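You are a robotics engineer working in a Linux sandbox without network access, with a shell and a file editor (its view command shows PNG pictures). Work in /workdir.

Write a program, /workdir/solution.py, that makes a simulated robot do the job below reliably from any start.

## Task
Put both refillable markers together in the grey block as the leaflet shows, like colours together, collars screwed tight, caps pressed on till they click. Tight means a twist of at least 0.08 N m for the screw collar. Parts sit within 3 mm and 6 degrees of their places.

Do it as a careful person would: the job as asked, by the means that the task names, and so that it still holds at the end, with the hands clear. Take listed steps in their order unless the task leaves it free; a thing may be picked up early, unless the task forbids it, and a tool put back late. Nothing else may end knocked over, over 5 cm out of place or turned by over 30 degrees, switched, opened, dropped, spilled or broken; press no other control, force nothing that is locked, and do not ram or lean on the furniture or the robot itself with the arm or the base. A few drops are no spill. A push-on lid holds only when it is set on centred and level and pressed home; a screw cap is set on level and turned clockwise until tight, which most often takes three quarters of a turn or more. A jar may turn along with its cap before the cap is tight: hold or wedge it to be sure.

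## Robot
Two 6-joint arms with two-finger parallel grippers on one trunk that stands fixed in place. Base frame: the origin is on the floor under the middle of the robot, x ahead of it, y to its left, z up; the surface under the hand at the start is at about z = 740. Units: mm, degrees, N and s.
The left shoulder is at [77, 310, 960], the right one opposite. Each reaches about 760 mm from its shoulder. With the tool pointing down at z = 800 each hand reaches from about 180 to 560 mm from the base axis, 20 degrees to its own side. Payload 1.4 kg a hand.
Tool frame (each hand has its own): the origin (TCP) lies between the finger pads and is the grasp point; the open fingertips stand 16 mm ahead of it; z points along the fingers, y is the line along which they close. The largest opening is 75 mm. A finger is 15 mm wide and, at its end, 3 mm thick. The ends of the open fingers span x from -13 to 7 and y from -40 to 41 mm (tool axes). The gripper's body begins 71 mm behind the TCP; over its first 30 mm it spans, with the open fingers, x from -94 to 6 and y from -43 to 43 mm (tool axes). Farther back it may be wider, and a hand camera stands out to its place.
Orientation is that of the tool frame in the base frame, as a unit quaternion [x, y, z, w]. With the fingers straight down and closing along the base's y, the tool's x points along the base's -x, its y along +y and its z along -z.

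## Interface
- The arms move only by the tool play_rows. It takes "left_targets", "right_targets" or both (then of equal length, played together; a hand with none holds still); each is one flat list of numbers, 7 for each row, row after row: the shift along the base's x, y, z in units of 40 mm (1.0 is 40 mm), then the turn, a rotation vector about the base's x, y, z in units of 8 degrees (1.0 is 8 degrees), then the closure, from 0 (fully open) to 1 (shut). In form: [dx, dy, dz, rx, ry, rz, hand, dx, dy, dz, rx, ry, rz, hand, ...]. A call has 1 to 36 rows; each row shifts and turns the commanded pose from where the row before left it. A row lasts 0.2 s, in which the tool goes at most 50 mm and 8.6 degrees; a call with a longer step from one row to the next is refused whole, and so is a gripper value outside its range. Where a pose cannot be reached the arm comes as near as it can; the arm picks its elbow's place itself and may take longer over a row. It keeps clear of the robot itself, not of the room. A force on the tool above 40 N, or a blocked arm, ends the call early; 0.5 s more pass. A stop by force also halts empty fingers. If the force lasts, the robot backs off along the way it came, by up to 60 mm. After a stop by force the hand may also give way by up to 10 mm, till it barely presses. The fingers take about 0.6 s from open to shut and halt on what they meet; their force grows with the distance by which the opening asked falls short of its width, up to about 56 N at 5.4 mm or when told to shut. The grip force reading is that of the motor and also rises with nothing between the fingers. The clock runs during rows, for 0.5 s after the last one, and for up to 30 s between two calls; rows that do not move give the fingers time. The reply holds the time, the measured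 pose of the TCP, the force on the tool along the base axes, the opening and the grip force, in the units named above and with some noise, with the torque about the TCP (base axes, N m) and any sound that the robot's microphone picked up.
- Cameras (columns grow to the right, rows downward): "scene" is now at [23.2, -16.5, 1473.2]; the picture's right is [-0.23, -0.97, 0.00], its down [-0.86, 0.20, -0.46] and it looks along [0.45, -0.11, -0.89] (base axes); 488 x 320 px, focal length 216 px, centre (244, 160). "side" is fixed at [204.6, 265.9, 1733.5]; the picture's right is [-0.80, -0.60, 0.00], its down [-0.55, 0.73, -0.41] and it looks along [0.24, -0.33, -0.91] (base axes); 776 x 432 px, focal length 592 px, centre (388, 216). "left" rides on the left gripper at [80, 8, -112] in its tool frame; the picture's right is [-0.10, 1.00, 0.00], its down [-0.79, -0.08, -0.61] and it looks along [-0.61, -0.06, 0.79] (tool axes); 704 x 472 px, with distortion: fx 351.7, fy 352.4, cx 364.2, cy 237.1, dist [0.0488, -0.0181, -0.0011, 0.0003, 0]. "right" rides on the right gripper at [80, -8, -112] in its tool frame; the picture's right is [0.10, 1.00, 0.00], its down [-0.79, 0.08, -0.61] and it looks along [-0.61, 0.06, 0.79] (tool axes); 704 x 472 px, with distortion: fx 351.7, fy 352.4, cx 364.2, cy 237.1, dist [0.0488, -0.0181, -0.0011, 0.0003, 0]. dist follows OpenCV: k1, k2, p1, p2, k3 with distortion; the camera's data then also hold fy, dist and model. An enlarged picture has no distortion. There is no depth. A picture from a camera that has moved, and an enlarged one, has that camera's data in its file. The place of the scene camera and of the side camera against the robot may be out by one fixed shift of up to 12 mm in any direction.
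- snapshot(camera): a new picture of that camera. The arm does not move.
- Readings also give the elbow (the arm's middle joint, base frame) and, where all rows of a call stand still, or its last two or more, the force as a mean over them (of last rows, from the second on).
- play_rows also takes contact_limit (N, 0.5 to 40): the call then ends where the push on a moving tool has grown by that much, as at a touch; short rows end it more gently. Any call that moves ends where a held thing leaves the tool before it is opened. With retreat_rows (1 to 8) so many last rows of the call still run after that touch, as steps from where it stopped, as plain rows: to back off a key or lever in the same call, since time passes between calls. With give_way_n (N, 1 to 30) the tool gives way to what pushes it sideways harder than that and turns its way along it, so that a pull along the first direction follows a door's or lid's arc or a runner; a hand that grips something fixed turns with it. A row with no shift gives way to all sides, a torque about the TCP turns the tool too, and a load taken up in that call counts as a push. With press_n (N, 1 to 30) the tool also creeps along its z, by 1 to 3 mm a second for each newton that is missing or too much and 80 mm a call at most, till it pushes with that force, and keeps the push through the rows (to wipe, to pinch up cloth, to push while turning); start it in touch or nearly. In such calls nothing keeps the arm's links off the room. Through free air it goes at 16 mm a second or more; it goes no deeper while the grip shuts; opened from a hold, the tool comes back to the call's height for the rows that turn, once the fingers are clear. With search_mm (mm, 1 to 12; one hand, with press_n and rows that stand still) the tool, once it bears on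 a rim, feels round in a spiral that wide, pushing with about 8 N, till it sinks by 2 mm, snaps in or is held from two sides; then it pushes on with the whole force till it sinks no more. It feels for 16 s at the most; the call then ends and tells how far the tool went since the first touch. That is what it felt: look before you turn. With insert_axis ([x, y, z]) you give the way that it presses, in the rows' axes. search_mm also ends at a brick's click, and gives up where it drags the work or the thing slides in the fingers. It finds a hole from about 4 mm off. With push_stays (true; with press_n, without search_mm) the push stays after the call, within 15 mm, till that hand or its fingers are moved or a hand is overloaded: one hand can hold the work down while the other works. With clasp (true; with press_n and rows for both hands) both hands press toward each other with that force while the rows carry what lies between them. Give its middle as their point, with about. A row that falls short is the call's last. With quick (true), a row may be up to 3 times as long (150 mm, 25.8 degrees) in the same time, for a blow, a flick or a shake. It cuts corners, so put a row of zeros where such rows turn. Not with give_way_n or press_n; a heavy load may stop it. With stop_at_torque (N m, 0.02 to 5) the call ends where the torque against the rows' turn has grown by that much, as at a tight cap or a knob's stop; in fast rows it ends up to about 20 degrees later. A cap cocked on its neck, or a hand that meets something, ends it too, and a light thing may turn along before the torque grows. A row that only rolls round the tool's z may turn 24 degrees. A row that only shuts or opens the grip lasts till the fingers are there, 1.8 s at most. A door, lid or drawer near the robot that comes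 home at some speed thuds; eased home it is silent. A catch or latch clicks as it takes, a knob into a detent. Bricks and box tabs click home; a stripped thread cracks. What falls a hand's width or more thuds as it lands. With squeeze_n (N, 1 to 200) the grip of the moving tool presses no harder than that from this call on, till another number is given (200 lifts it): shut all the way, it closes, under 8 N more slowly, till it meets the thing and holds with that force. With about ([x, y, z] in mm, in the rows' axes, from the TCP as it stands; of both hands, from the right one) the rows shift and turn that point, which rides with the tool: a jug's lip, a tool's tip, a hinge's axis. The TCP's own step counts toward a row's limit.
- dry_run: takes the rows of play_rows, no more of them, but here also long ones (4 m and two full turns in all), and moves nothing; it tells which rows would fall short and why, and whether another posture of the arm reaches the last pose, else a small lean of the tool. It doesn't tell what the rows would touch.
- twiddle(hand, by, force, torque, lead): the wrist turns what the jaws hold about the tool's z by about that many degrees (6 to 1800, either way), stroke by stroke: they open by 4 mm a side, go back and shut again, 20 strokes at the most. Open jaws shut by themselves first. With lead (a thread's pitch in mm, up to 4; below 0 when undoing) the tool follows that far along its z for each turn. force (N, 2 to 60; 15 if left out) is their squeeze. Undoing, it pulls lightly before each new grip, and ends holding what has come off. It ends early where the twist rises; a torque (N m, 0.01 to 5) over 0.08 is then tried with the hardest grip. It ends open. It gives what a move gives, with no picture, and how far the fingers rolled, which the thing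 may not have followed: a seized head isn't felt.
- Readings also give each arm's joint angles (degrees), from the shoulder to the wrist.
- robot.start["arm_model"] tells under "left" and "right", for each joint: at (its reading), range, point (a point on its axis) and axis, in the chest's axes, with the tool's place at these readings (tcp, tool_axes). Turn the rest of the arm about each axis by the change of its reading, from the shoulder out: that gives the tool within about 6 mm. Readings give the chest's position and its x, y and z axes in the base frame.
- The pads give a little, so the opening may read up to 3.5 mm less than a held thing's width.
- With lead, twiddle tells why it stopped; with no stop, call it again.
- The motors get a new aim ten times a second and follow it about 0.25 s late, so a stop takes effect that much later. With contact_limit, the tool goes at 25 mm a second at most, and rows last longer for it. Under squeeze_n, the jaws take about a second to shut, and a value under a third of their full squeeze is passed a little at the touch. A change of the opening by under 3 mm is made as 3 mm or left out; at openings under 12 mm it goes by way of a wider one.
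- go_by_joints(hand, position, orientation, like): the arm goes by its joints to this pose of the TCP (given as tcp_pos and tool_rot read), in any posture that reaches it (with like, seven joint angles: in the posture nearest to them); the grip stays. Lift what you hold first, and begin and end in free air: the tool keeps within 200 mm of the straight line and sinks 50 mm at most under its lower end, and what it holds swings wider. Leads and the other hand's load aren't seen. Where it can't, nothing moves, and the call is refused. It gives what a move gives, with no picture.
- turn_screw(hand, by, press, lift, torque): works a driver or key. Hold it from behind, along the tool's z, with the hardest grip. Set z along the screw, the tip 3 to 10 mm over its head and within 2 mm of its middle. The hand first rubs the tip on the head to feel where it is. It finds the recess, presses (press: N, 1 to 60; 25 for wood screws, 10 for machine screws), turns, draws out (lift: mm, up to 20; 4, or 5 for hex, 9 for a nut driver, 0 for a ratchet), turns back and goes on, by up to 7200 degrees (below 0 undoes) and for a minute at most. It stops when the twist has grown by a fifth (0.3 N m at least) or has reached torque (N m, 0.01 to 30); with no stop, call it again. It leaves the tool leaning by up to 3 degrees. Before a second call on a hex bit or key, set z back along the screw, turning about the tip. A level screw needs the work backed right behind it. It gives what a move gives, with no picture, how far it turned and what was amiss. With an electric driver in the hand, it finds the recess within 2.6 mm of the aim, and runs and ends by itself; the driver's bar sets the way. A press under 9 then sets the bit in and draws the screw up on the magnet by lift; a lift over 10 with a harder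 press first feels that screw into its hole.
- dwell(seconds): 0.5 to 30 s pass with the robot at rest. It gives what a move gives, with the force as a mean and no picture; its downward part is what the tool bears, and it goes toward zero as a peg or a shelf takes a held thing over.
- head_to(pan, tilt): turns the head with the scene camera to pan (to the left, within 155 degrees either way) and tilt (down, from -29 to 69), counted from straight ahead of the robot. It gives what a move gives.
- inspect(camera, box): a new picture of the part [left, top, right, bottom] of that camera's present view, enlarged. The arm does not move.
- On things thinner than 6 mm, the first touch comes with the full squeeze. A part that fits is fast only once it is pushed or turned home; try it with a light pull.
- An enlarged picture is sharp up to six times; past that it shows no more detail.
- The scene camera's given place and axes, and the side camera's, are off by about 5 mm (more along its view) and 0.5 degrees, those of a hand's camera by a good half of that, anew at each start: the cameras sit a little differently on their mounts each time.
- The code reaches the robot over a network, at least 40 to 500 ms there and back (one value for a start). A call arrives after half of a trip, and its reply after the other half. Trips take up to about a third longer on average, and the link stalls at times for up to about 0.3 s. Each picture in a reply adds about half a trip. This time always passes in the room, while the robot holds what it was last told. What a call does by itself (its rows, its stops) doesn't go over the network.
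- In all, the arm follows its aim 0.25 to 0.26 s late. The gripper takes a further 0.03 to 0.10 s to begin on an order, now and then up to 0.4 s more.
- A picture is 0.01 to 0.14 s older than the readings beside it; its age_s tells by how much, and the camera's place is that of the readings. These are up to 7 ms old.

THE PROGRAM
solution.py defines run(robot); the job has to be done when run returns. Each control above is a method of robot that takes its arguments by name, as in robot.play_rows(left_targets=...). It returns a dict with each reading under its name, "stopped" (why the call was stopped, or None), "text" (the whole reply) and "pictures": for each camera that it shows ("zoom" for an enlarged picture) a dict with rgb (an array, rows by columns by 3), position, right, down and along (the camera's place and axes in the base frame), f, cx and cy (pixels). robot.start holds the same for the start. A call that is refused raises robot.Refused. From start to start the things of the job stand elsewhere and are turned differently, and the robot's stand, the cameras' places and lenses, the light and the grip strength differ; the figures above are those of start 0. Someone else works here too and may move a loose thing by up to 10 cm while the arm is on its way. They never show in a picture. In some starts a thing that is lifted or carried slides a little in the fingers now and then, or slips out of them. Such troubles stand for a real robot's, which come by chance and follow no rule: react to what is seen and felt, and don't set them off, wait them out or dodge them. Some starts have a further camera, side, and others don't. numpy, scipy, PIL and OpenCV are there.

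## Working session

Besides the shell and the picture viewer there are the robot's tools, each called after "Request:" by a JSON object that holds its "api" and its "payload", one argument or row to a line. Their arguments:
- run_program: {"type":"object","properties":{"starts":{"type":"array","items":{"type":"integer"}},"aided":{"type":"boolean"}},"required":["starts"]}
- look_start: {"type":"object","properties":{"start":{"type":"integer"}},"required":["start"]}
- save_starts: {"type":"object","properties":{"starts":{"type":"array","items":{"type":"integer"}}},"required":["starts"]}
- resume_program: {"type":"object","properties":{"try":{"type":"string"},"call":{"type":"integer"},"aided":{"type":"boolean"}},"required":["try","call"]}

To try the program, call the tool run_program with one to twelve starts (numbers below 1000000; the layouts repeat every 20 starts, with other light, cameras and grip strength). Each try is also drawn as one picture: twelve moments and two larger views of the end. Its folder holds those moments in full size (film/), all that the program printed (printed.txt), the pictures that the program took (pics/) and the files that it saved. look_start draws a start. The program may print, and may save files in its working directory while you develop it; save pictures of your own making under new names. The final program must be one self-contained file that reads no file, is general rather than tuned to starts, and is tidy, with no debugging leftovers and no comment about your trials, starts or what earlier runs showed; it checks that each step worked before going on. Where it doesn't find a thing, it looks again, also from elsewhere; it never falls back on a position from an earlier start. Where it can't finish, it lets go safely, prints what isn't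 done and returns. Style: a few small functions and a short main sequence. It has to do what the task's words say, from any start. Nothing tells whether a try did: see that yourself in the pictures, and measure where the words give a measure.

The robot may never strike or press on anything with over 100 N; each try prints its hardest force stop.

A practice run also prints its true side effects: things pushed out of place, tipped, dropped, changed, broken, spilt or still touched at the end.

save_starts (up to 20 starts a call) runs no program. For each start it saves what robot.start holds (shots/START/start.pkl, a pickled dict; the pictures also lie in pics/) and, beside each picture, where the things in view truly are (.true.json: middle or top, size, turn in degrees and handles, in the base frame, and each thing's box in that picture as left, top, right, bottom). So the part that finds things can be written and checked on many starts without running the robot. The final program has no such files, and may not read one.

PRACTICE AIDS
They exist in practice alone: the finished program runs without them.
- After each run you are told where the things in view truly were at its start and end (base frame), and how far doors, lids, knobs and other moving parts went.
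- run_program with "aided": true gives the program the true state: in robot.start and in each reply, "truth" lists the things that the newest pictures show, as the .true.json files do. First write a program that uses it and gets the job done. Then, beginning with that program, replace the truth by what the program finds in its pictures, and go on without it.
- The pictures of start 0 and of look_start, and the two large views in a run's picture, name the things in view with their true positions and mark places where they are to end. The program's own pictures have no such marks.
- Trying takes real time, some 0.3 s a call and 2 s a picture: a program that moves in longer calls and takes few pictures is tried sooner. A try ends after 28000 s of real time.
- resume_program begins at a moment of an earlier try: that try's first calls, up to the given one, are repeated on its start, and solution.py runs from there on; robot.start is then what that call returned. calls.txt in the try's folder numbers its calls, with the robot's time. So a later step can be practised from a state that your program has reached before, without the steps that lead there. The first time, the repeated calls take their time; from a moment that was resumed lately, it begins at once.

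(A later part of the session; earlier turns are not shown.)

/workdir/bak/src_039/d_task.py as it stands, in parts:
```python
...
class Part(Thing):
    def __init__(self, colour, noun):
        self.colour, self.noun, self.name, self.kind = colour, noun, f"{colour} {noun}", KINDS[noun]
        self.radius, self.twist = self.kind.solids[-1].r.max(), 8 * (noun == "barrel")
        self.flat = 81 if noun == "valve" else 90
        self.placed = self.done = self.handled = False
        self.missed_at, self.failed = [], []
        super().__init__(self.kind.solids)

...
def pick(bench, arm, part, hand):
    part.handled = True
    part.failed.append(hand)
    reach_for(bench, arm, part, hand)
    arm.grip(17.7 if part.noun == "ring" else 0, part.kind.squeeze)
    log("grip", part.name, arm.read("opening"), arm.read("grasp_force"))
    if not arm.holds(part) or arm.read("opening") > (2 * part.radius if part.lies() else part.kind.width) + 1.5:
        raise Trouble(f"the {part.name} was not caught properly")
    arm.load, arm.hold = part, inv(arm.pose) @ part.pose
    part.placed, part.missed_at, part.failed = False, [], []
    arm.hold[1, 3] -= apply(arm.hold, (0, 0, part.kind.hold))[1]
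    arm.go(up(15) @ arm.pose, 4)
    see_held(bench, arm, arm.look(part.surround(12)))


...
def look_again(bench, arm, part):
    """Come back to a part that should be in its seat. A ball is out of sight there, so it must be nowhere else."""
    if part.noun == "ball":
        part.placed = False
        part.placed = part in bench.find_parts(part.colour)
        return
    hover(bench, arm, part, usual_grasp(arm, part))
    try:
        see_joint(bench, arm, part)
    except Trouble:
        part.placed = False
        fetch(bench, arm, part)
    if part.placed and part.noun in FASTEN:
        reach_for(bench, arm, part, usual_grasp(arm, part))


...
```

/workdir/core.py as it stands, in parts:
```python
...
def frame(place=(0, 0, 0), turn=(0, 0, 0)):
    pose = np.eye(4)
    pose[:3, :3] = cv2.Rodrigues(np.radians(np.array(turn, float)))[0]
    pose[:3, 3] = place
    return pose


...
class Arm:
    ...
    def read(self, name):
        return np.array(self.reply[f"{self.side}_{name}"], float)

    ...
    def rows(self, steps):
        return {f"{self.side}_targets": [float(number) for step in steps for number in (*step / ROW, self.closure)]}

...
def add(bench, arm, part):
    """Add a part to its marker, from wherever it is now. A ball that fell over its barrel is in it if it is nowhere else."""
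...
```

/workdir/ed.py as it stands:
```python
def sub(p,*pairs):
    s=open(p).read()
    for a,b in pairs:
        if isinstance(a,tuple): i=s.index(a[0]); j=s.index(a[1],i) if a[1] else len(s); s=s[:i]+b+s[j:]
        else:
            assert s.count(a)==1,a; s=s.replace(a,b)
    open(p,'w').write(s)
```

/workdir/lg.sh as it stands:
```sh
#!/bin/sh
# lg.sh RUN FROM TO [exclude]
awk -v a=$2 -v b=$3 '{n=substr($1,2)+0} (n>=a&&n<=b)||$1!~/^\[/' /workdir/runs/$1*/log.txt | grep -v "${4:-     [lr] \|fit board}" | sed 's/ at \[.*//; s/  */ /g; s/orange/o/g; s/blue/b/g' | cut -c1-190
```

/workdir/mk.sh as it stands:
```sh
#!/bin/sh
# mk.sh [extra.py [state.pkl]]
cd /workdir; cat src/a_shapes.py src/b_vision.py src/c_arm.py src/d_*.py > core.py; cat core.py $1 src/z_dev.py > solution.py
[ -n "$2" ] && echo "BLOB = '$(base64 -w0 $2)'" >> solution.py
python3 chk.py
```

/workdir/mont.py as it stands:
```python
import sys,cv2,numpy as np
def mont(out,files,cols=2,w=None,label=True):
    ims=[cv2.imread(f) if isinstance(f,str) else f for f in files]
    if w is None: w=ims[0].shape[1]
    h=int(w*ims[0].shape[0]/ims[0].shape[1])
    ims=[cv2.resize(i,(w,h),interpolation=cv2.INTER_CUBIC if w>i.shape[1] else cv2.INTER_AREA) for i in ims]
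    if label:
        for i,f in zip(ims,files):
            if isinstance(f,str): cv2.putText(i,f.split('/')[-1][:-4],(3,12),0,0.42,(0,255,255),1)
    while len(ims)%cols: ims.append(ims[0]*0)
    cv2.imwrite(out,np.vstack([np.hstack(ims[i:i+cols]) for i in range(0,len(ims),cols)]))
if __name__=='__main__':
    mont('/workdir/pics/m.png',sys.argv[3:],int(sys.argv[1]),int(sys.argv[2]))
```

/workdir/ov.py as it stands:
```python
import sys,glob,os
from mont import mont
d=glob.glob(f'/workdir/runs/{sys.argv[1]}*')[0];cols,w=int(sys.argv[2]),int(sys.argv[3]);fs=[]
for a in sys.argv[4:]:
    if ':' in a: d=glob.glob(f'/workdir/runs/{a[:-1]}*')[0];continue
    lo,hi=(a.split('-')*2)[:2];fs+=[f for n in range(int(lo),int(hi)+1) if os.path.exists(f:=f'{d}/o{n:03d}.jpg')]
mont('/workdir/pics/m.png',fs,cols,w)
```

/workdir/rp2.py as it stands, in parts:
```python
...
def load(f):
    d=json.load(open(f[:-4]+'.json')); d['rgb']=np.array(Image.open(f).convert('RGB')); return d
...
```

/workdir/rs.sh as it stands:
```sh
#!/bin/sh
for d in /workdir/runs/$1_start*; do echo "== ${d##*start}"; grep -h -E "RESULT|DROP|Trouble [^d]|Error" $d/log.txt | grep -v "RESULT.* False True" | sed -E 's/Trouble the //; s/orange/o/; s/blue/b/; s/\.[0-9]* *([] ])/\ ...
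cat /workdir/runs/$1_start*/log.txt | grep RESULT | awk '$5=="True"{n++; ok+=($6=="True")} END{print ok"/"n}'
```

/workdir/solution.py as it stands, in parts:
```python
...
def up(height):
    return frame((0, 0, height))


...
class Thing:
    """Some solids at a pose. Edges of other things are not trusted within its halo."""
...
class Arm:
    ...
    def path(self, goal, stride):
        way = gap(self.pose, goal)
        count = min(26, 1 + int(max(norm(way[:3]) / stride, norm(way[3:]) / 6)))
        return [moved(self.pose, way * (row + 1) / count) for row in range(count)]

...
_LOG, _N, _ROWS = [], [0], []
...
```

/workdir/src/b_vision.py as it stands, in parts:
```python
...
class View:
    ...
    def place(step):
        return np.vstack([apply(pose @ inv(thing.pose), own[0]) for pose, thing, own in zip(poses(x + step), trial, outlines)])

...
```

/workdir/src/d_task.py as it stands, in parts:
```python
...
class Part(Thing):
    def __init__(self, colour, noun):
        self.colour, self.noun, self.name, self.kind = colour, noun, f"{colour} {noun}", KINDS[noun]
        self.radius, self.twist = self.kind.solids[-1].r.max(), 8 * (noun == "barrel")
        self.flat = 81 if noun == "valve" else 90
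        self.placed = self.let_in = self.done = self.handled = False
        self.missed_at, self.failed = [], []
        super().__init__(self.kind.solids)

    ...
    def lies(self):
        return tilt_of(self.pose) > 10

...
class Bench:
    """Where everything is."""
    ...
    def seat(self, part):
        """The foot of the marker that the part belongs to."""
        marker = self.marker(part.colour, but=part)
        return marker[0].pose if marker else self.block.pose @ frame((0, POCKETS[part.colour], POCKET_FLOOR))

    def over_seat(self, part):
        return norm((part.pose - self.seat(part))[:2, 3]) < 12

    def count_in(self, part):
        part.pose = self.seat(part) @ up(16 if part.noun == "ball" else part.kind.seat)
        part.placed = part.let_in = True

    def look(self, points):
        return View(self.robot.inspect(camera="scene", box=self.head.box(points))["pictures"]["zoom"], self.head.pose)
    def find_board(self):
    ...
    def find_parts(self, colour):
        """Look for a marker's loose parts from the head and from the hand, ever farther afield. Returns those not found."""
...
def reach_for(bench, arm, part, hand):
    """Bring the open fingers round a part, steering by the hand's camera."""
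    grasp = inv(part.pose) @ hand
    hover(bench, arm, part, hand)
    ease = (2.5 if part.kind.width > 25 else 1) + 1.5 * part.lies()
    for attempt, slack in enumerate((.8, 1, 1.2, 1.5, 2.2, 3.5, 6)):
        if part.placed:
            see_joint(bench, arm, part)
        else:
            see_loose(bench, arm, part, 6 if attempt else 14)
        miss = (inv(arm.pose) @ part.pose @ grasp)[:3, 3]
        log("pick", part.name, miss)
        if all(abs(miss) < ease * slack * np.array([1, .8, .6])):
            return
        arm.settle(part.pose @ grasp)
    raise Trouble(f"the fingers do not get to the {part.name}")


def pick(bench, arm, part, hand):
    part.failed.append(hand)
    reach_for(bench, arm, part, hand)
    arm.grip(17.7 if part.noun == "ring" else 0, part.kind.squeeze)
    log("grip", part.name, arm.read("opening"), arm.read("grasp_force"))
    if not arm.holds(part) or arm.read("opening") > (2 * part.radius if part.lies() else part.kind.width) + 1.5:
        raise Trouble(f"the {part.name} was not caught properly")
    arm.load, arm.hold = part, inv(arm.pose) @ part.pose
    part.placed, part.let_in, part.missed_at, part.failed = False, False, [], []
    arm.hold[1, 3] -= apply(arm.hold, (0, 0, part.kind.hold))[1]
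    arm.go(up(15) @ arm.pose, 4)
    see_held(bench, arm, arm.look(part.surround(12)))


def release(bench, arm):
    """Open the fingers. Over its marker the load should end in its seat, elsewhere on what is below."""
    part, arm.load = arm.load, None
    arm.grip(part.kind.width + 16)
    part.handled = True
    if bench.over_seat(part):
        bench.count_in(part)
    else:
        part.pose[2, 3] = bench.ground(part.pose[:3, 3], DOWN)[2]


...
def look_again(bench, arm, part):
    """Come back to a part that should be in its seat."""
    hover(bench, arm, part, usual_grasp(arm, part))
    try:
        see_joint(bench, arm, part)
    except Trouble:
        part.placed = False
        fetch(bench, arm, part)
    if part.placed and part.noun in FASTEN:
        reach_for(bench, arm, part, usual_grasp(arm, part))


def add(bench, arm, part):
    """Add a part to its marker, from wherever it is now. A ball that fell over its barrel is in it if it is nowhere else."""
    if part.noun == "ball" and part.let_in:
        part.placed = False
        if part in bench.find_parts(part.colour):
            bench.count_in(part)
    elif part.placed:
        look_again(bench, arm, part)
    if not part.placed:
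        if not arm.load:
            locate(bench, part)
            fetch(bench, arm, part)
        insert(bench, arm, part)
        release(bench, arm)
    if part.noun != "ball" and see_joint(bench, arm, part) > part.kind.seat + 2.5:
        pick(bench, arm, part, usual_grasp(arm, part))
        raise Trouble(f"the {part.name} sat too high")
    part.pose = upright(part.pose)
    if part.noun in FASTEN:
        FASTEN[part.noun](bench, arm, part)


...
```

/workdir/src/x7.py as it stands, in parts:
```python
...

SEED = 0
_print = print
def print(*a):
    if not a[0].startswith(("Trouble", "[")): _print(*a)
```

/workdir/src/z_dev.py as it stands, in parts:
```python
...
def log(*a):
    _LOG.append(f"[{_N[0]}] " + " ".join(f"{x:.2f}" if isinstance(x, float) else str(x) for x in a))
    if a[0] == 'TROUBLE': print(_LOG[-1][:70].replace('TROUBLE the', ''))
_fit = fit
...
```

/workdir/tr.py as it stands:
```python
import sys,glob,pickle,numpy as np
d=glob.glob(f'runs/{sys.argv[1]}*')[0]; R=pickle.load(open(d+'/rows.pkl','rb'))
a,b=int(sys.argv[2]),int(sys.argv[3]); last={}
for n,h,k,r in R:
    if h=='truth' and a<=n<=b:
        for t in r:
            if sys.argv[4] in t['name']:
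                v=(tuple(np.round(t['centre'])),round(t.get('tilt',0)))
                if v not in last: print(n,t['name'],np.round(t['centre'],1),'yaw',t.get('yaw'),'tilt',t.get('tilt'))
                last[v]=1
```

```bash
cd /workdir && python3 - <<'EOF'
from ed import sub
sub('src/d_task.py',
('''self.placed = self.let_in = self.done''','''self.placed = self.done'''),
('''    part.placed, part.let_in, part.missed_at, part.failed = False, False, [], []
''','''    part.placed, part.missed_at, part.failed = False, [], []
'''),
('''    part.handled = True
    if bench.over_seat(part):
        bench.count_in(part)
''','''    part.placed, part.handled = bench.over_seat(part), True
    if part.placed:
        part.pose = bench.seat(part) @ up(16 if part.noun == "ball" else part.kind.seat)
'''),
('''    def count_in(self, part):
        part.pose = self.seat(part) @ up(16 if part.noun == "ball" else part.kind.seat)
        part.placed = part.let_in = True

''',''),
('''    """Come back to a part that should be in its seat."""
''','''    """Come back to a part that should be in its seat. A ball is out of sight there, so it must be nowhere else."""
    if part.noun == "ball":
        part.placed = False
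        part.placed = part in bench.find_parts(part.colour)
        return
'''),
('''    if part.noun == "ball" and part.let_in:
        part.placed = False
        if part in bench.find_parts(part.colour):
            bench.count_in(part)
    elif part.placed:
''','''    if part.placed:
'''),
(''' A ball that fell over its barrel is in it if it is nowhere else.''',''),
)
EOF
./mk.sh src/x7.py
cat > t48.py <<'EOF'
"""offline first survey on the recorded pictures of runs"""
import sys,glob,os,numpy as np,re
import solution as S
from rp2 import load
from multiprocessing import Pool
S.DRAW=False
AT=dict(barrel=(610,135),cap=(610,210),collar=(537,135),ring=(535,205),valve=(470,130),nib=(470,180),ball=(470,230))
def one(d):
    pics=[f for f in sorted(glob.glob(d+'/pics/*.png'),key=lambda f:int(os.path.basename(f).split('_')[0])) if '/000_' not in f][:4]
    class R:
        head_to=lambda s,**k:0
        snapshot=lambda s,camera:{'pictures':{camera:load(pics.pop(0))}}
        inspect=lambda s,camera,box:{'pictures':{'zoom':load(pics.pop(0))}}
    b=S.Bench.__new__(S.Bench); b.robot=R(); b.board,b.block=S.Thing(S.BOARD),S.Thing(S.BLOCK); b.parts=[S.Part(c,n) for n in S.KINDS for c in S.POCKETS]
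    b.arms={c:type('A',(),dict(sign=s,look=None)) for c,s in(('orange',1),('blue',-1))}; S._LOG.clear()
    try:
        b.find_board(); [b.find_parts(c) for c in S.POCKETS]
    except Exception as e: return d,repr(e),None
    err=[np.linalg.norm((np.linalg.inv(b.board.pose)@p.pose)[:2,3]+(540,0)-np.multiply(AT[p.noun],(1,b.arms[p.colour].sign)))+100*p.lies() for p in b.parts]
    return d,round(max(err),1),[float(l.split()[4]) for l in S._LOG if 'survey' in l]
with Pool(2) as p: R=p.map(one,sorted(sum((glob.glob(f'runs/{a}*') for a in sys.argv[1:]),[])))
print([r[1] for r in R]); v=np.array([r[2] for r in R if r[2]]).reshape(-1,7); print(list(S.LOOKS),v.min(0),v.mean(0))
EOF
OMP_NUM_THREADS=1 python3 t48.py 031 032 039
```

```text
unused restore
[np.float64(3.8), np.float64(2.9), np.float64(2.5), np.float64(1.8), np.float64(2.1), np.float64(3.8), np.float64(2.1), np.float64(2.5), np.float64(3.4), np.float64(2.1), np.float64(3.2), np.float64(4.2), np.float64(2.5), np.float64(2.1), np.float64(4.3), np.float64(2.9), np.float64(3.8), np.float64(4.2)]
['cap', 'collar', 'barrel', 'ring', 'valve', 'ball', 'nib'] [0.58 0.72 0.57 0.92 0.52 0.38 0.54] [0.8  0.8  0.61 0.95 0.61 0.53 0.67]
```

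```bash
cd /workdir && cat >> src/x7.py <<'EOF'


_him, _off = hand_in_marker, set()
def hand_in_marker(bench, arm, place):
    hand = _him(bench, arm, place)
    if arm.load.noun == "collar" and place[2] == 81.5 and arm.load.name not in _off:
        _off.add(arm.load.name); log("OFFSET", arm.load.name)
        return hand @ frame((2.8, 0, 0))
    return hand
EOF
sed -i 's/^SEED = 0/SEED = 1/' src/x7.py; ./mk.sh src/x7.py; OMP_NUM_THREADS=1 timeout 500 python3 t45.py 039_start101 595 700 761 818 2>&1 | grep -v guess; ls runs/039_start101/made* | tr '\n' ' ' | sed 's/runs.039_start101.//g'
```

```text
unused restore
True start101/made595 blue ring 0.24  not there
1 / 1 mean s 12.0
made1052.pkl made122.pkl made155.pkl made375.pkl made444.pkl made514.pkl made595.pkl made668.pkl made698.pkl made759.pkl made816.pkl made87.pkl made882.pkl 
```

```bash
cd /workdir && N=$(grep -h -E "made .* ring" runs/03[89]*/log.txt | sed -E 's/^\[([0-9]+).*/\1/' | tr '\n' ' '); OMP_NUM_THREADS=1 timeout 560 python3 t45.py '03[89]' $N 2>&1 | grep -v guess | grep ring
```

```text
True start101/made456 orange ring 0.96  err [ 0. -0.  0.] tilt 0/0
True start101/made546 blue ring 0.00  not there
True start101/made571 blue ring 0.00  not there
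True start101/made592 blue ring -0.04  not there
True start101/made613 blue ring -0.04  not there
True start101/made624 blue ring -0.04  not there
True start101/made646 blue ring -0.04  not there
True start104/made432 orange ring 0.83  err [-1. -0. -0.] tilt 0/0
True start104/made449 orange ring 0.90  err [-2. -0.  0.] tilt 0/0
True start104/made482 orange ring 0.83  err [ 0. -1.  0.] tilt 0/0
True start112/made641 orange ring 0.88  err [-0. -0.  0.] tilt 0/180
True start112/made684 orange ring 0.96  err [ 0. -0.  0.] tilt 0/180
True start101/made514 orange ring 0.96  err [ 1.  1. -0.] tilt 0/0
True start101/made595 blue ring 0.24  not there
True start101/made668 blue ring -0.04  not there
True start101/made698 blue ring 0.91  err [ 0.  0. -0.] tilt 0/0
True start101/made759 blue ring 0.94  err [-0.  1.  0.] tilt 0/0
True start101/made816 blue ring 0.91  err [-1.  1.  0.] tilt 0/0
True start104/made537 orange ring 0.92  err [-2. -0.  0.] tilt 0/0
True start107/made538 orange ring 0.94  err [0. 0. 0.] tilt 0/0
True start107/made576 orange ring 0.94  err [-0.  0.  0.] tilt 0/0
True start107/made659 blue ring 0.94  err [1. 1. 0.] tilt 90/90
True start107/made707 blue ring 0.95  err [-1. -1.  0.] tilt 90/90
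True start107/made746 blue ring 0.93  err [0. 0. 0.] tilt 90/90
True start107/made785 blue ring 0.93  err [-3.  2.  1.] tilt 91/90
False start107/made823 blue ring 0.94  not there
True start112/made329 orange ring 0.94  err [ 0. -0.  1.] tilt 0/0
True start112/made555 blue ring 0.96  err [-0.  0.  0.] tilt 0/0
```

Request:
{"api": "run_program", "payload": {
  "starts": [137,138,139,140,141,142],
  "aided": true
}}

```text
start 137: the program ran to its end; ended at 1579 s after 1159 calls; force stops 6, the hardest at 46 N; side effects: none; picture: runs/040_start137/film.png
truly, at the start (base frame, mm): marker barrel middle [610.0, 135.0, 792.0], turned -90.0 degrees; mixing ball middle [470.0, 230.0, 760.0], turned -90.0 degrees; paint valve middle [470.0, 130.0, 765.0], turned -90.0 degrees; foam ring middle [535.0, 205.0, 755.0], turned -90.0 degrees; felt nib middle [470.0, 180.0, 767.0], turned -90.0 degrees; marker barrel middle [610.0, -135.0, 792.0], turned -90.0 degrees; mixing ball middle [470.0, -230.0, 760.0], turned -90.0 degrees; paint valve middle [470.0, -130.0, 765.0], turned -90.0 degrees; foam ring middle [535.0, -205.0, 755.0], turned -90.0 degrees; felt nib middle [470.0, -180.0, 767.0], turned -90.0 degrees; screw collar middle [537.0, 135.0, 771.0], turned -90.0 degrees; marker cap middle [610.0, 210.0, 782.0], turned -90.0 degrees; screw collar middle [537.0, -135.0, 771.0], turned -90.0 degrees; marker cap middle [610.0, -210.0, 782.0], turned -90.0 degrees; filling block middle [540.0, 0.0, 762.0], turned -90.0 degrees; marker ware board middle [540.0, 0.0, 749.0], turned -90.0 degrees
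truly, at the end (base frame, mm): marker barrel middle [542.0, 46.0, 801.0], turned -90.0 degrees; mixing ball middle [543.0, 45.0, 781.0], turned -95.0 degrees; paint valve middle [542.0, 46.0, 840.0], turned -111.0 degrees; foam ring middle [543.0, 46.0, 850.0], turned -113.0 degrees; felt nib middle [542.0, 46.0, 873.0], turned -96.0 degrees; marker barrel middle [542.0, -44.0, 801.0], turned -90.0 degrees; mixing ball middle [540.0, -44.0, 781.0], turned -73.0 degrees; paint valve middle [542.0, -44.0, 840.0], turned -93.0 degrees; foam ring middle [542.0, -44.0, 850.0], turned -70.0 degrees; felt nib middle [480.0, -212.0, 756.0], turned -72.0 degrees; screw collar middle [542.0, 46.0, 850.0], turned -98.0 degrees; marker cap middle [542.0, 46.0, 862.0], turned -111.0 degrees; screw collar middle [542.0, -44.0, 850.0], turned -81.0 degrees; marker cap middle [612.0, -208.0, 782.0], turned -90.0 degrees; filling block middle [542.0, 1.0, 762.0], turned -90.0 degrees; marker ware board middle [542.0, 1.0, 749.0], turned -90.0 degrees
FAILED blue nib True 795 1070
Not done: blue nib, blue cap

start 138: the program ran to its end; ended at 1767 s after 1139 calls; force stops 0; side effects: none; picture: runs/040_start138/film.png
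truly, at the start (base frame, mm): marker barrel middle [610.0, 135.0, 792.0], turned -90.0 degrees; paint valve middle [470.0, 130.0, 765.0], turned -90.0 degrees; foam ring middle [535.0, 205.0, 755.0], turned -90.0 degrees; felt nib middle [470.0, 180.0, 767.0], turned -90.0 degrees; marker barrel middle [610.0, -135.0, 792.0], turned -90.0 degrees; mixing ball middle [470.0, -230.0, 760.0], turned -90.0 degrees; paint valve middle [470.0, -130.0, 765.0], turned -90.0 degrees; foam ring middle [535.0, -205.0, 755.0], turned -90.0 degrees; felt nib middle [470.0, -180.0, 767.0], turned -90.0 degrees; screw collar middle [537.0, 135.0, 771.0], turned -90.0 degrees; marker cap middle [610.0, 210.0, 782.0], turned -90.0 degrees; screw collar middle [537.0, -135.0, 771.0], turned -90.0 degrees; marker cap middle [610.0, -210.0, 782.0], turned -90.0 degrees; filling block middle [540.0, 0.0, 762.0], turned -90.0 degrees; marker ware board middle [540.0, 0.0, 749.0], turned -90.0 degrees
truly, at the end (base frame, mm): marker barrel middle [541.0, 45.0, 801.0], turned -91.0 degrees; paint valve middle [540.0, 45.0, 840.0], turned -56.0 degrees; foam ring middle [540.0, 45.0, 850.0], turned -116.0 degrees; felt nib middle [541.0, 45.0, 873.0], turned -102.0 degrees; marker barrel middle [540.0, -45.0, 801.0], turned -90.0 degrees; paint valve middle [540.0, -46.0, 840.0], turned -89.0 degrees; foam ring middle [540.0, -46.0, 850.0], turned -70.0 degrees; felt nib middle [540.0, -45.0, 873.0], turned -64.0 degrees; screw collar middle [541.0, 45.0, 850.0], turned 17.0 degrees; marker cap middle [541.0, 45.0, 862.0], turned -107.0 degrees; screw collar middle [540.0, -45.0, 850.0], turned -84.0 degrees; marker cap middle [540.0, -45.0, 862.0], turned -67.0 degrees; filling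 block middle [541.0, 0.0, 762.0], turned -90.0 degrees; marker ware board middle [540.0, 0.0, 749.0], turned -90.0 degrees
Both markers are put together.

start 139: the program ran to its end; ended at 1728 s after 1356 calls; force stops 1, the hardest at 40 N; side effects: none; picture: runs/040_start139/film.png
truly, at the start (base frame, mm): marker barrel middle [610.0, 135.0, 792.0], turned -90.0 degrees; paint valve middle [470.0, 130.0, 765.0], turned -90.0 degrees; foam ring middle [535.0, 205.0, 755.0], turned -90.0 degrees; felt nib middle [470.0, 180.0, 767.0], turned -90.0 degrees; marker barrel middle [610.0, -135.0, 792.0], turned -90.0 degrees; paint valve middle [470.0, -130.0, 765.0], turned -90.0 degrees; foam ring middle [535.0, -205.0, 755.0], turned -90.0 degrees; felt nib middle [470.0, -180.0, 767.0], turned -90.0 degrees; screw collar middle [537.0, 135.0, 771.0], turned -90.0 degrees; marker cap middle [610.0, 210.0, 782.0], turned -90.0 degrees; screw collar middle [537.0, -135.0, 771.0], turned -90.0 degrees; marker cap middle [610.0, -210.0, 782.0], turned -90.0 degrees
truly, at the end (base frame, mm): marker barrel middle [540.0, 45.0, 801.0], turned -90.0 degrees; paint valve middle [541.0, 45.0, 840.0], turned -106.0 degrees; foam ring middle [541.0, 45.0, 850.0], turned -116.0 degrees; felt nib middle [541.0, 45.0, 873.0], turned -99.0 degrees; marker barrel middle [401.0, -2.0, 756.0], turned -102.0 degrees; paint valve middle [335.0, -87.0, 750.0], turned -43.0 degrees; foam ring middle [351.0, -62.0, 745.0], turned 4.0 degrees; felt nib middle [470.0, -180.0, 767.0], turned -90.0 degrees; screw collar middle [540.0, 45.0, 850.0], turned -97.0 degrees; marker cap middle [540.0, 45.0, 862.0], turned 7.0 degrees; screw collar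 middle [537.0, -135.0, 771.0], turned -90.0 degrees; marker cap middle [610.0, -210.0, 782.0], turned -90.0 degrees; filling block middle [540.0, 0.0, 762.0], turned -90.0 degrees; marker ware board middle [540.0, 0.0, 749.0], turned -90.0 degrees
FAILED blue ring True 500 1006
Not done: blue ring, blue collar, blue nib, blue cap

start 140: the program ran to its end; ended at 1539 s after 883 calls; force stops 0; side effects: none; picture: runs/040_start140/film.png
truly, at the start (base frame, mm): marker barrel middle [610.0, 135.0, 792.0], turned -90.0 degrees; mixing ball middle [470.0, 230.0, 760.0], turned -90.0 degrees; paint valve middle [470.0, 130.0, 765.0], turned -90.0 degrees; foam ring middle [535.0, 205.0, 755.0], turned -90.0 degrees; felt nib middle [470.0, 180.0, 767.0], turned -90.0 degrees; marker barrel middle [610.0, -135.0, 792.0], turned -90.0 degrees; mixing ball middle [470.0, -230.0, 760.0], turned -90.0 degrees; paint valve middle [470.0, -130.0, 765.0], turned -90.0 degrees; foam ring middle [535.0, -205.0, 755.0], turned -90.0 degrees; felt nib middle [470.0, -180.0, 767.0], turned -90.0 degrees; screw collar middle [537.0, 135.0, 771.0], turned -90.0 degrees; marker cap middle [610.0, 210.0, 782.0], turned -90.0 degrees; screw collar middle [537.0, -135.0, 771.0], turned -90.0 degrees; marker cap middle [610.0, -210.0, 782.0], turned -90.0 degrees
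truly, at the end (base frame, mm): marker barrel middle [540.0, 45.0, 801.0], turned -90.0 degrees; mixing ball middle [541.0, 43.0, 781.0], turned -109.0 degrees; paint valve middle [540.0, 44.0, 840.0], turned -97.0 degrees; foam ring middle [540.0, 45.0, 850.0], turned -129.0 degrees; felt nib middle [540.0, 45.0, 873.0], turned -102.0 degrees; marker barrel middle [541.0, -45.0, 801.0], turned -89.0 degrees; paint valve middle [541.0, -44.0, 840.0], turned -84.0 degrees; foam ring middle [541.0, -44.0, 850.0], turned -69.0 degrees; felt nib middle [540.0, -44.0, 873.0], turned -79.0 degrees; screw collar middle [540.0, 45.0, 850.0], turned -98.0 degrees; marker cap middle [540.0, 45.0, 862.0], turned -110.0 degrees; screw collar middle [541.0, -45.0, 850.0], turned -80.0 degrees; marker cap middle [541.0, -45.0, 862.0], turned -67.0 degrees; filling block middle [540.0, 0.0, 762.0], turned -90.0 degrees; marker ware board middle [540.0, 0.0, 749.0], turned -90.0 degrees
Both markers are put together.

start 141: the program ran to its end; ended at 1447 s after 1083 calls; force stops 0; side effects: none; picture: runs/040_start141/film.png
truly, at the start (base frame, mm): marker barrel middle [610.0, 135.0, 792.0], turned -90.0 degrees; mixing ball middle [470.0, 230.0, 760.0], turned -90.0 degrees; paint valve middle [470.0, 130.0, 765.0], turned -90.0 degrees; foam ring middle [535.0, 205.0, 755.0], turned -90.0 degrees; felt nib middle [470.0, 180.0, 767.0], turned -90.0 degrees; marker barrel middle [610.0, -135.0, 792.0], turned -90.0 degrees; mixing ball middle [470.0, -230.0, 760.0], turned -90.0 degrees; paint valve middle [470.0, -130.0, 765.0], turned -90.0 degrees; foam ring middle [535.0, -205.0, 755.0], turned -90.0 degrees; felt nib middle [470.0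, -180.0, 767.0], turned -90.0 degrees; screw collar middle [537.0, 135.0, 771.0], turned -90.0 degrees; marker cap middle [610.0, 210.0, 782.0], turned -90.0 degrees; screw collar middle [537.0, -135.0, 771.0], turned -90.0 degrees; marker cap middle [610.0, -210.0, 782.0], turned -90.0 degrees; filling block middle [540.0, 0.0, 762.0], turned -90.0 degrees; marker ware board middle [540.0, 0.0, 749.0], turned -90.0 degrees
truly, at the end (base frame, mm): marker barrel middle [541.0, 45.0, 801.0], turned 0.0 degrees; mixing ball middle [539.0, 45.0, 781.0], turned -97.0 degrees; paint valve middle [541.0, 45.0, 840.0], turned -89.0 degrees; foam ring middle [541.0, 45.0, 850.0], turned -106.0 degrees; felt nib middle [541.0, 45.0, 873.0], turned -100.0 degrees; marker barrel middle [540.0, -45.0, 801.0], turned -90.0 degrees; mixing ball middle [539.0, -46.0, 781.0], turned -58.0 degrees; paint valve middle [540.0, -45.0, 840.0], turned -77.0 degrees; foam ring middle [540.0, -45.0, 850.0], turned -68.0 degrees; felt nib middle [541.0, -45.0, 873.0], turned -133.0 degrees; screw collar middle [541.0, 45.0, 850.0], turned -98.0 degrees; marker cap middle [541.0, 45.0, 862.0], turned -97.0 degrees; screw collar middle [540.0, -45.0, 850.0], turned -72.0 degrees; marker cap middle [540.0, -45.0, 862.0], turned -70.0 degrees; filling block middle [540.0, 0.0, 762.0], turned -90.0 degrees; marker ware board middle [540.0, 0.0, 749.0], turned -90.0 degrees
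Both markers are put together.

start 142: the program ran to its end; ended at 2322 s after 1435 calls; force stops 0; side effects: none; picture: runs/040_start142/film.png
truly, at the start (base frame, mm): marker barrel middle [610.0, 135.0, 792.0], turned -90.0 degrees; mixing ball middle [470.0, 230.0, 760.0], turned -90.0 degrees; paint valve middle [470.0, 130.0, 765.0], turned -90.0 degrees; foam ring middle [535.0, 205.0, 755.0], turned -90.0 degrees; felt nib middle [470.0, 180.0, 767.0], turned -90.0 degrees; marker barrel middle [610.0, -135.0, 792.0], turned -90.0 degrees; mixing ball middle [470.0, -230.0, 760.0], turned -90.0 degrees; paint valve middle [470.0, -130.0, 765.0], turned -90.0 degrees; foam ring middle [535.0, -205.0, 755.0], turned -90.0 degrees; felt nib middle [470.0, -180.0, 767.0], turned -90.0 degrees; screw collar middle [537.0, 135.0, 771.0], turned -90.0 degrees; marker cap middle [610.0, 210.0, 782.0], turned -90.0 degrees; screw collar middle [537.0, -135.0, 771.0], turned -90.0 degrees; marker cap middle [610.0, -210.0, 782.0], turned -90.0 degrees
truly, at the end (base frame, mm): marker barrel middle [541.0, 45.0, 801.0], turned -90.0 degrees; mixing ball middle [540.0, 47.0, 781.0], turned -103.0 degrees; paint valve middle [541.0, 45.0, 840.0], turned -90.0 degrees; foam ring middle [349.0, 60.0, 745.0], turned -122.0 degrees; felt nib middle [541.0, 45.0, 873.0], turned -90.0 degrees; marker barrel middle [541.0, -45.0, 801.0], turned -90.0 degrees; paint valve middle [541.0, -45.0, 840.0], turned -143.0 degrees; foam ring middle [541.0, -45.0, 850.0], turned -81.0 degrees; felt nib middle [541.0, -45.0, 873.0], turned -50.0 degrees; screw collar middle [541.0, 45.0, 850.0], turned -72.0 degrees; marker cap middle [541.0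, 45.0, 862.0], turned -110.0 degrees; screw collar middle [541.0, -45.0, 850.0], turned -81.0 degrees; marker cap middle [541.0, -45.0, 862.0], turned -71.0 degrees; filling block middle [541.0, 0.0, 762.0], turned -90.0 degrees; marker ware board middle [541.0, 0.0, 749.0], turned -90.0 degrees
Both markers are put together.
```

```bash
cd /workdir; ./rs.sh 040; for d in runs/040_*; do echo -n "${d##*/}: "; grep -h -E " rub |caught [0-9]|OFFSET" $d/log.txt | sed -E 's/^\[[0-9]+\] //; s/TROUBLE the //; s/orange/o/; s/blue/b/' | tr '\n' ';' | cut -c1-400; echo; done | grep -v '^$'
```

```text
== 137
[55] DROP o barrel True [616 134 911];[120] =True;[239] DROP o valve False [511 85 896];[369] =True;[461] DROP b ring True [ 542 -208 833];[517] =True;[781] DROP o nib over [546 45 914];[795] =True;[811] DROP b nib True [ 478 -181 917];[844] right arm was stopped;[881] right arm was stopped;[920] b nib was not caught properly;[961] right arm was stopped;[990] right arm was stopped;[1027] right arm was stopped;[1065] right arm was stopped;[1070] =False;[1085] DROP o cap False [591 156 942];[1159] =True;
== 138
[208] DROP o valve False [519 62 885];[334] =True;[356] DROP b valve over [533 -40 881];[370] =True;[424] DROP b ring True [ 528 -203 859];[489] =True;[504] DROP o collar False [533 49 885];[542] o collar was not caught properly;[729] =True;[743] DROP b collar True [ 526 -132 879];[888] =True;[906] DROP o nib over [531 47 907];[920] =True;[939] DROP b nib True [ 465 -179 827];[999] =True;[1017] DROP o cap over [530 47 926];[1051] =True;[1066] DROP b cap False [ 586 -171 936];[1139] =True;
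== 139
[55] DROP o barrel True [608 128 853];[117] =True;[131] DROP b barrel True [ 606 -140 897];[198] =True;[250] DROP b ball False [ 504 -145 875];[283] right arm was stopped;[320] =True;[338] DROP o valve over [536 37 887];[352] =True;[366] DROP b valve True [ 464 -133 888];[430] =True;[444] DROP o ring True [530 201 831];[500] =True;[518] DROP b ring over [535 -52 881];[561] b ring has slipped;[615] b marker lost;[620] b marker lost;[626] right arm was stopped;[834] fingers do not get to the b ring;[942] b marker lost;[991] b marker lost;[996] b marker lost;[1006] =False;[1022] DROP o collar True [531 129 821];[1166] =True;[1188] DROP o nib over [537 39 915];[1202] =True;[1217] DROP o cap False [543 64 942];[1356] =True;
== 140
[96] DROP b barrel True [ 600 -133 915];[155] =True;[305] DROP o ring True [527 209 831];[359] =True;[377] DROP b ring over [530 -41 879];[391] =True;[409] DROP o collar over [530 49 886];[516] =True;[662] DROP o nib over [530 48 909];[676] =True;[694] DROP b nib over [529 -40 915];[708] =True;[722] DROP o cap True [600 212 861];[794] =True;[810] DROP b cap True [ 599 -207 885];[883] =True;
== 141
[56] DROP o barrel False [555 56 903];[183] =True;[299] DROP o valve True [473 123 889];[355] =True;[449] DROP b ring False [ 544 -172 883];[503] =True;[517] DROP o collar True [539 128 872];[657] =True;[665] b collar lost;[821] DROP o nib True [473 173 913];[877] =True;[894] DROP b nib False [537 -69 934];[948] =True;[966] DROP o cap over [545 39 940];[997] =True;[1011] DROP b cap True [ 608 -213 880];[1083] =True;
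== 142
[178] DROP b ball False [ 526 -104 879];[215] =True;[274] DROP b valve False [544 -45 909];[301] b valve lost;[434] right arm was stopped;[527] =True;[543] DROP o ring True [540 203 885];[603] =True;[623] DROP b ring True [ 546 -212 850];[681] =True;[695] DROP o collar True [542 133 873];[789] o collar does not go in;[875] o collar is not to be seen in the fingers;[881] o collar is not to be seen in the fingers;[1046] =True;[1220] DROP o nib over [544 40 916];[1234] =True;[1252] DROP b nib over [546 -47 911];[1266] =True;[1280] DROP o cap True [615 207 921];[1350] =True;[1364] DROP b cap True [ 618 -213 930];[1435] =True;
48/50
040_start137: OFFSET o collar;OFFSET b collar;
040_start138: rub o ring;rub b ring;rub b ring;b ring caught 92.50;OFFSET o collar;OFFSET b collar;rub b cap;
040_start139: rub o collar;OFFSET o collar;rub o collar;
040_start140: OFFSET b collar;rub o cap;
040_start141: OFFSET o collar;OFFSET b collar;
040_start142: rub o collar;rub o collar;o collar caught 91.50;rub o collar;rub o collar;o collar caught 91.50;rub o collar;rub o collar;o collar caught 91.50;rub o collar;rub o collar;o collar caught 91.50;rub o collar;rub o collar;o collar caught 91.50;rub o collar;rub o collar;o collar caught 91.50;rub o collar;rub o collar;o collar caught 91.50;rub o collar;OFFSET o collar;rub o collar;rub o collar;rub o col
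```

```bash
cd /workdir && python3 lt.py 040_start142 681 1046 collar | cut -c1-330; python3 tr.py 040_start142 596 1046 ring | cut -c1-600 | head -20; ./lg.sh 040_start142 735 790 "far|learn|fit|line|rub|\] l " | cut -c1-70 | paste - - | head -20
```

```text
sv0.80(542,132 0°) g[0+0 r0,0,0] p(0.5,2.0,-43.6) p(-0.1,-0.6,0.7) GRIP@692 26.9/22N T(537,136,783 0°) T(547,148,771 0°) DROP TROUBLE@695 d
 sv0.80(553,145 0°) g[27+0 r0,0,-60] MADE@714 0.94(552,145,763.1 yaw-180 0°) g[0+0 r0,0,0] p(0.8,3.3,-47.5) p(0.1,-0.7,-2.5) p(1.1,1.1,-0.2) GRIP@726 26.6/22N T(548,147,786 0°) TROUBLE@789  collar does not go in
 down 6>0 T(345,59,791 1°) T(347,62,787 1°) T(347,64,762 1°) sv0.73(346,60 0°) g[25+0 r16,28,-58] MADE@818 0.91(350,61,754.9 yaw0 0°) g[0+0 r0,0,0] p(3.0,-0.8,-48.0) p(0.7,0.4,0.7) GRIP@828 26.4/23N T(347,64,775 0°) TROUBLE@875 be seen in the fingers
 TROUBLE@881 be seen in the fingers
 down 14>0 T(345,62,789 11°) T(348,60,769 9°) T(349,60,761 0°) sv0.75(349,57 0°) g[26+0 r16,28,-58] MADE@909 0.92(353,58,754.7 yaw0 0°) g[0+0 r0,0,0] p(1.2,-0.1,-50.7) p(0.7,0.2,-1.4) GRIP@919 27.0/20N T(349,60,775 0°) STOP the torque grew by the amount asked; the commanded STOP the torque grew by the amount asked; the commanded
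596 foam ring [539.  43. 850.] yaw -110.0 tilt 1
596 foam ring [ 535. -205.  755.] yaw -90.0 tilt 0
598 foam ring [539.  43. 850.] yaw -110.0 tilt 0
620 foam ring [ 536. -207.  755.] yaw -89.0 tilt 0
621 foam ring [ 536. -207.  767.] yaw -89.0 tilt 0
623 foam ring [ 537. -207.  755.] yaw -89.0 tilt 0
624 foam ring [ 537. -206.  755.] yaw -89.0 tilt 0
657 foam ring [ 538. -207.  768.] yaw -86.0 tilt 0
659 foam ring [ 542. -207.  873.] yaw -86.0 tilt 1
660 foam ring [539. -45. 878.] yaw -69.0 tilt 1
663 foam ring [541. -47. 867.] yaw -69.0 tilt 0
666 foam ring [539. -46. 864.] yaw -69.0 tilt 0
668 foam ring [541. -46. 864.] yaw -69.0 tilt 0
670 foam ring [539. -45. 862.] yaw -69.0 tilt 1
672 foam ring [541. -44. 859.] yaw -69.0 tilt 0
674 foam ring [540. -46. 850.] yaw -69.0 tilt 2
676 foam ring [540. -46. 850.] yaw -69.0 tilt 0
744 foam ring [540.  43. 850.] yaw -110.0 tilt 0
746 foam ring [541.  43. 850.] yaw -111.0 tilt 0
758 foam ring [542.  43. 850.] yaw -111.0 tilt 0
[735] fit o_collar q 0.81 d [ 0.03 -0.01 -0.01 0.02 0. -0. ]	[735] far o_collar q 0.80 d [ 0.06 -0.01 -0.02 0.04 0. -0. ]
[735] hold [ 1.24 0.08 0.34 -0.12 0.27 -92.5 ]	[735] fit o_barrel+ q 0.81 d [-0.11 -0.03 0.04 0.03 0.04 -0. ]
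[735] far o_barrel+ q 0.80 d [-0.14 -0.02 0.1 0.17 0.16 -0. ]	[735] joint o collar [ -1.47 1.63 100.74 -0.14 0.48 -130.45]
[736] l 8 [ 3.6 -5.2 -2.3 -0.2 -0.1 -0.3] t 1088.80 F [-4.7, 1.6, -0.5	[737] fit o_collar q 0.80 d [ 0.01 0.01 -0. 0.02 0.02 0. ]
[737] far o_collar q 0.80 d [ 0. 0.02 -0. 0.05 0.02 0. ]	[737] hold [ 1.25 0.09 0.34 -0.12 0.3 -92.5 ]
[737] fit o_barrel+ q 0.77 d [-0.49 0.45 -0.43 0.02 0.01 -0. ]	[737] far o_barrel+ q 0.79 d [-0.42 0.39 -0.57 0.18 0.15 -0. ]
[737] joint o collar [ 4.55 -4.51 100.33 0.04 0.22 -130.54]	[737] line o collar [-1.32 0.19 -1.83 -0.17 -0.05 -0.21]
[738] l 8 [-1. 0.6 -0.9 -0.1 -0. -0.1] t 1092.50 F [-2.7, 1.7, -0.2] M	[739] fit o_collar q 0.80 d [ 0.02 -0. -0. 0.03 0. -0. ]
[739] far o_collar q 0.80 d [ 0.04 0. -0.01 0.07 0.01 -0. ]	[739] hold [ 1.27 0.09 0.33 -0.1 0.33 -92.5 ]
[739] fit o_barrel+ q 0.80 d [-0.13 -0.28 0.09 0.02 0.02 -0. ]	[739] far o_barrel+ q 0.80 d [-0.06 -0.37 -0.01 0.16 0.12 -0. ]
[739] joint o collar [ 5.36 -4.93 100.23 0.11 0.09 -131.02]	[739] line o collar [-2.14 0.61 -1.73 -0.1 0.05 0.24]
[740] l 8 [-1.1 0.4 -0.7 -0.1 0.1 0.1] t 1096.20 F [2.7, -1.8, -0.3] M	[741] fit o_collar q 0.80 d [ 0.04 -0.01 -0.01 0.01 -0. -0. ]
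[741] far o_collar q 0.81 d [ 0.08 -0.01 -0.03 0.01 0.01 -0. ]	[741] hold [ 1.31 0.08 0.32 -0.1 0.33 -92.5 ]
[741] fit o_barrel+ q 0.81 d [ 0.08 -0.51 0.26 0.03 0.01 -0. ]	[741] far o_barrel+ q 0.82 d [ 0.2 -0.66 0.14 0.19 0.11 -0. ]
[741] joint o collar [ 1.67 -2.88 95.99 -0.17 0.3 -130.62]	[741] line o collar [ 1.56 -1.44 2.51 -0.16 -0.22 -0.2 ]
[742] l 8 [ 0.6 -0.8 1.2 -0.1 -0.1 -0.1] t 1099.90 F [-5.1, 2.4, -0.5]	[743] fit o_collar q 0.83 d [ 0.01 -0. 0. 0.01 -0.01 -0. ]
[743] far o_collar q 0.83 d [ 0.01 -0. -0. 0.02 -0. -0. ]	[743] hold [ 1.32 0.08 0.32 -0.09 0.33 -92.5 ]
[743] fit o_barrel+ q 0.79 d [ 0.11 0.23 -0.06 0.04 0. -0. ]	[743] far o_barrel+ q 0.79 d [ 0.29 0.06 -0.29 0.18 0.12 -0. ]
[743] joint o collar [ 2.98 -4.65 98.31 -0.03 0.08 -130.59]	[743] line o collar [ 0.24 0.34 0.19 -0.04 -0.05 -0.21]
[744] l 4 [ 0. 0.2 -6.8 -0. -0. -0.1] t 1102.80 F [5.6, -2.0, 3.3] M [	[745] fit o_collar q 0.81 d [ 0.05 0. 0.01 -0. 0.03 0. ]
```

```bash
cd /workdir && ./lg.sh 040_start142 594 599 "learn" | cut -c1-100 | tail -12; cat > t49.py <<'EOF'
import glob,re,pickle,numpy as np,sys
np.set_printoptions(suppress=True,precision=1)
for d in sorted(sum((glob.glob('runs/'+g+'*') for g in sys.argv[1:]),[])):
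    try: L=open(d+'/log.txt').read().split('\n'); R=pickle.load(open(d+'/rows.pkl','rb'))
    except: continue
    T={n:r for n,h,k,r in R if h=='truth'}; o=[]
    for c,s in(('orange',1),('blue',-1)):
        js=[l for l in L if f'joint {c} ring' in l]
        if not js: continue
        x=[float(v) for v in re.findall(r'-?\d+\.?\d*',js[-1])]; n=int(x[0])
        q=[l.split()[4] for l in L if l.startswith(f'[{n}]') and f'{c}_ring q' in l]
        g=lambda w:next((np.array(t['centre'][:2]) for t in T.get(n,[]) if w in t['name'] and abs(t['centre'][1]-45*s)<10),np.nan)
        a=np.radians(-40*s); M=np.array([[np.cos(a),np.sin(a)],[-s*np.sin(a),s*np.cos(a)]])
        o.append(f"{M@x[1:3]} z{x[3]:.1f} q{'/'.join(q)} T{M@(g('ring')-g('barrel')+np.zeros(2))}")
    print(d[5:].replace('start',''),' | '.join(o).replace('T[nan nan]',''))
EOF
python3 t49.py '02[6-9]' '03[013-9]' 040; python3 ov.py 040_start142 2 500 598 745
```

```text
[595] joint o ring [ 0.29 -0.17 94.11 0.06 -0.68 -64.65]
[596] l 5 [-1.3 -0.2 -8.3 0.3 0.5 -0.1] t 874.70 F [-3.4, 0.9, 0.3] M [-0.02, 0.0, 0.01] op 19.80 6.
[597] fit o_ring q 0.93 d [-0.08 0.1 -0.15 -0.13 -0.64 0. ]
[597] hold [ 0.06 0.22 1.07 0.18 -0.64 -26.62]
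[597] fit o_barrel+ q 0.92 d [ 0.57 0.53 -0.14 0.02 0. 0. ]
[597] joint o ring [ -0.34 -0.66 85.81 -0.15 -0.7 -64.73]
[598] l 2 [0. 0. 0. 0. 0. 0.] {'squeeze_n': 20} t 876.80 F [1.7, -0.5, 0.6] M [0.0, 0.01, 0.07] op 3
[599] fit o_barrel+ q 0.79 d [0.28 0.15 0.49 0.03 0.04 0. ]
[599] far o_barrel+ q 0.82 d [ 0.14 0.3 0.59 0.06 0.09 -0. ]
[599] fit o_ring q 0.60 d [-0.5 -0.41 -0. 0. 0. -0. ]
[599] far o_ring q 0.79 d [ 3.44 -4.5 0.12 0.04 -0.27 -0. ]
[599] joint o ring [ 3.46 -4.5 83.86 0.04 -0.27 -0. ]
026_116 
026_121 
026_124 
027_115 
027_118 
027_121 
027_125 
028_101 [-0.1  0.1] z85.8 q0.69/0.68  | [0.2 0.1] z86.0 q0.60/0.96 
028_116 [-0. -0.] z86.0 q0.99  | [ 1.2 -0.1] z86.0 q0.84 
028_122 [-0.  0.] z86.0 q0.90  | [-0.   0.1] z86.0 q0.93 
028_124 [ 0.1 -0.1] z86.1 q0.69/0.88  | [-0.   0.3] z86.0 q0.71/0.77 
028_126 [ 0.  -0.1] z86.0 q0.66/0.53  | [0.8 0.6] z85.8 q0.91 
029_100 
029_102 
029_103 
029_104 
029_105 
029_108 
030_100 
030_102 
030_103 
030_105 
030_108 
030_110 
031_103 [-0.   0.1] z86.0 q0.85 T[ 1.4 -0.1] | [0.  0.3] z86.0 q0.73/0.84 T[0.8 0.6]
031_114 [ 0.  -0.1] z86.0 q0.80/0.84 T[0. 0.] | [0.  0.2] z86.0 q0.99 T[0.8 0.6]
033_101 [ 0.2 -0.4] z85.9 q0.88 T[-0.8 -0.6]
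033_104 
033_107 [0.4 0.7] z86.1 q0.83/0.85 T[0.1 1.4]
033_112 [-0. -0.] z86.0 q0.51/0.66 T[0. 0.] | [-0.1 -0. ] z85.7 q0.93 T[0. 0.]
033_118 [-0.3  0. ] z85.7 q0.73/0.74 T[-1.4  0.1]
033_136 [-0.1  0.1] z86.0 q0.89 T[ 1.4 -0.1]
034_101 
035_101 
035_104 
035_107 
035_112 
035_118 
035_136 
036_101 [-0.  0.] z86.1 q0.91 T[0. 0.]
036_104 [ 0.2 -0.2] z86.0 q0.86 T[ 1.4 -0.1] | [-0.1 -0.1] z86.0 q0.92 T[0. 0.]
037_101 
037_104 
037_107 
037_112 
038_101 [ 0.2 -0.1] z85.6 q0.67/0.69 T[0. 0.]
038_104 [0.1 0.2] z85.9 q0.82/0.98 T[0.8 0.6] | [-0.1  0.1] z85.9 q0.90 T[0. 0.]
038_107 
038_112 [-0.3  0. ] z85.6 q0.88 T[-0.8 -0.6] | [-0.1 -0.2] z85.9 q0.82/0.82 T[0.8 0.6]
039_101 [-0.   0.2] z86.1 q0.63/0.62 T[1.5 1.3]
039_104 [0.4 0.6] z86.0 q0.83/0.83 T[0.1 1.4] | [-0.  -0.1] z86.1 q0.85 T[0. 0.]
039_107 [-0.1  0. ] z85.9 q0.95 T[0.8 0.6] | [0.2 0. ] z86.0 q0.69/0.92 T[-1.4  0.1]
039_112 [-0.   0.1] z86.0 q0.89 T[0.8 0.6]
039_118 [ 0.  -0.1] z86.0 q0.90 T[ 0.6 -0.8]
039_136 [-0.2  0.3] z83.9 q0.62/0.47 
040_137 [-0.1 -0.1] z85.8 q0.63/0.63 T[ 0.6 -0.8] | [-0.2  0. ] z85.9 q0.98 T[ 0.6 -0.8]
040_138 [-0.   0.1] z85.9 q0.69/0.89 T[0.8 0.6] | [-0.   0.4] z85.3 q0.80/0.81 T[0.1 1.4]
040_139 [-0. -0.] z86.1 q0.99 T[0. 0.]
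040_140 [-0.3  0.1] z85.8 q0.99 T[0. 0.] | [-0.6 -0.1] z86.0 q0.65/0.65 T[0. 0.]
040_141 [-0.  -0.1] z85.8 q0.93 T[0. 0.] | [0.1 0.5] z85.7 q0.88 T[-0.6  0.8]
040_142 [ 5.5 -1.2] z83.9 q0.60/0.79 T[ 1.3 -1.5] | [-0.   0.1] z83.7 q0.76/0.71 T[-0.6  0.8]
```

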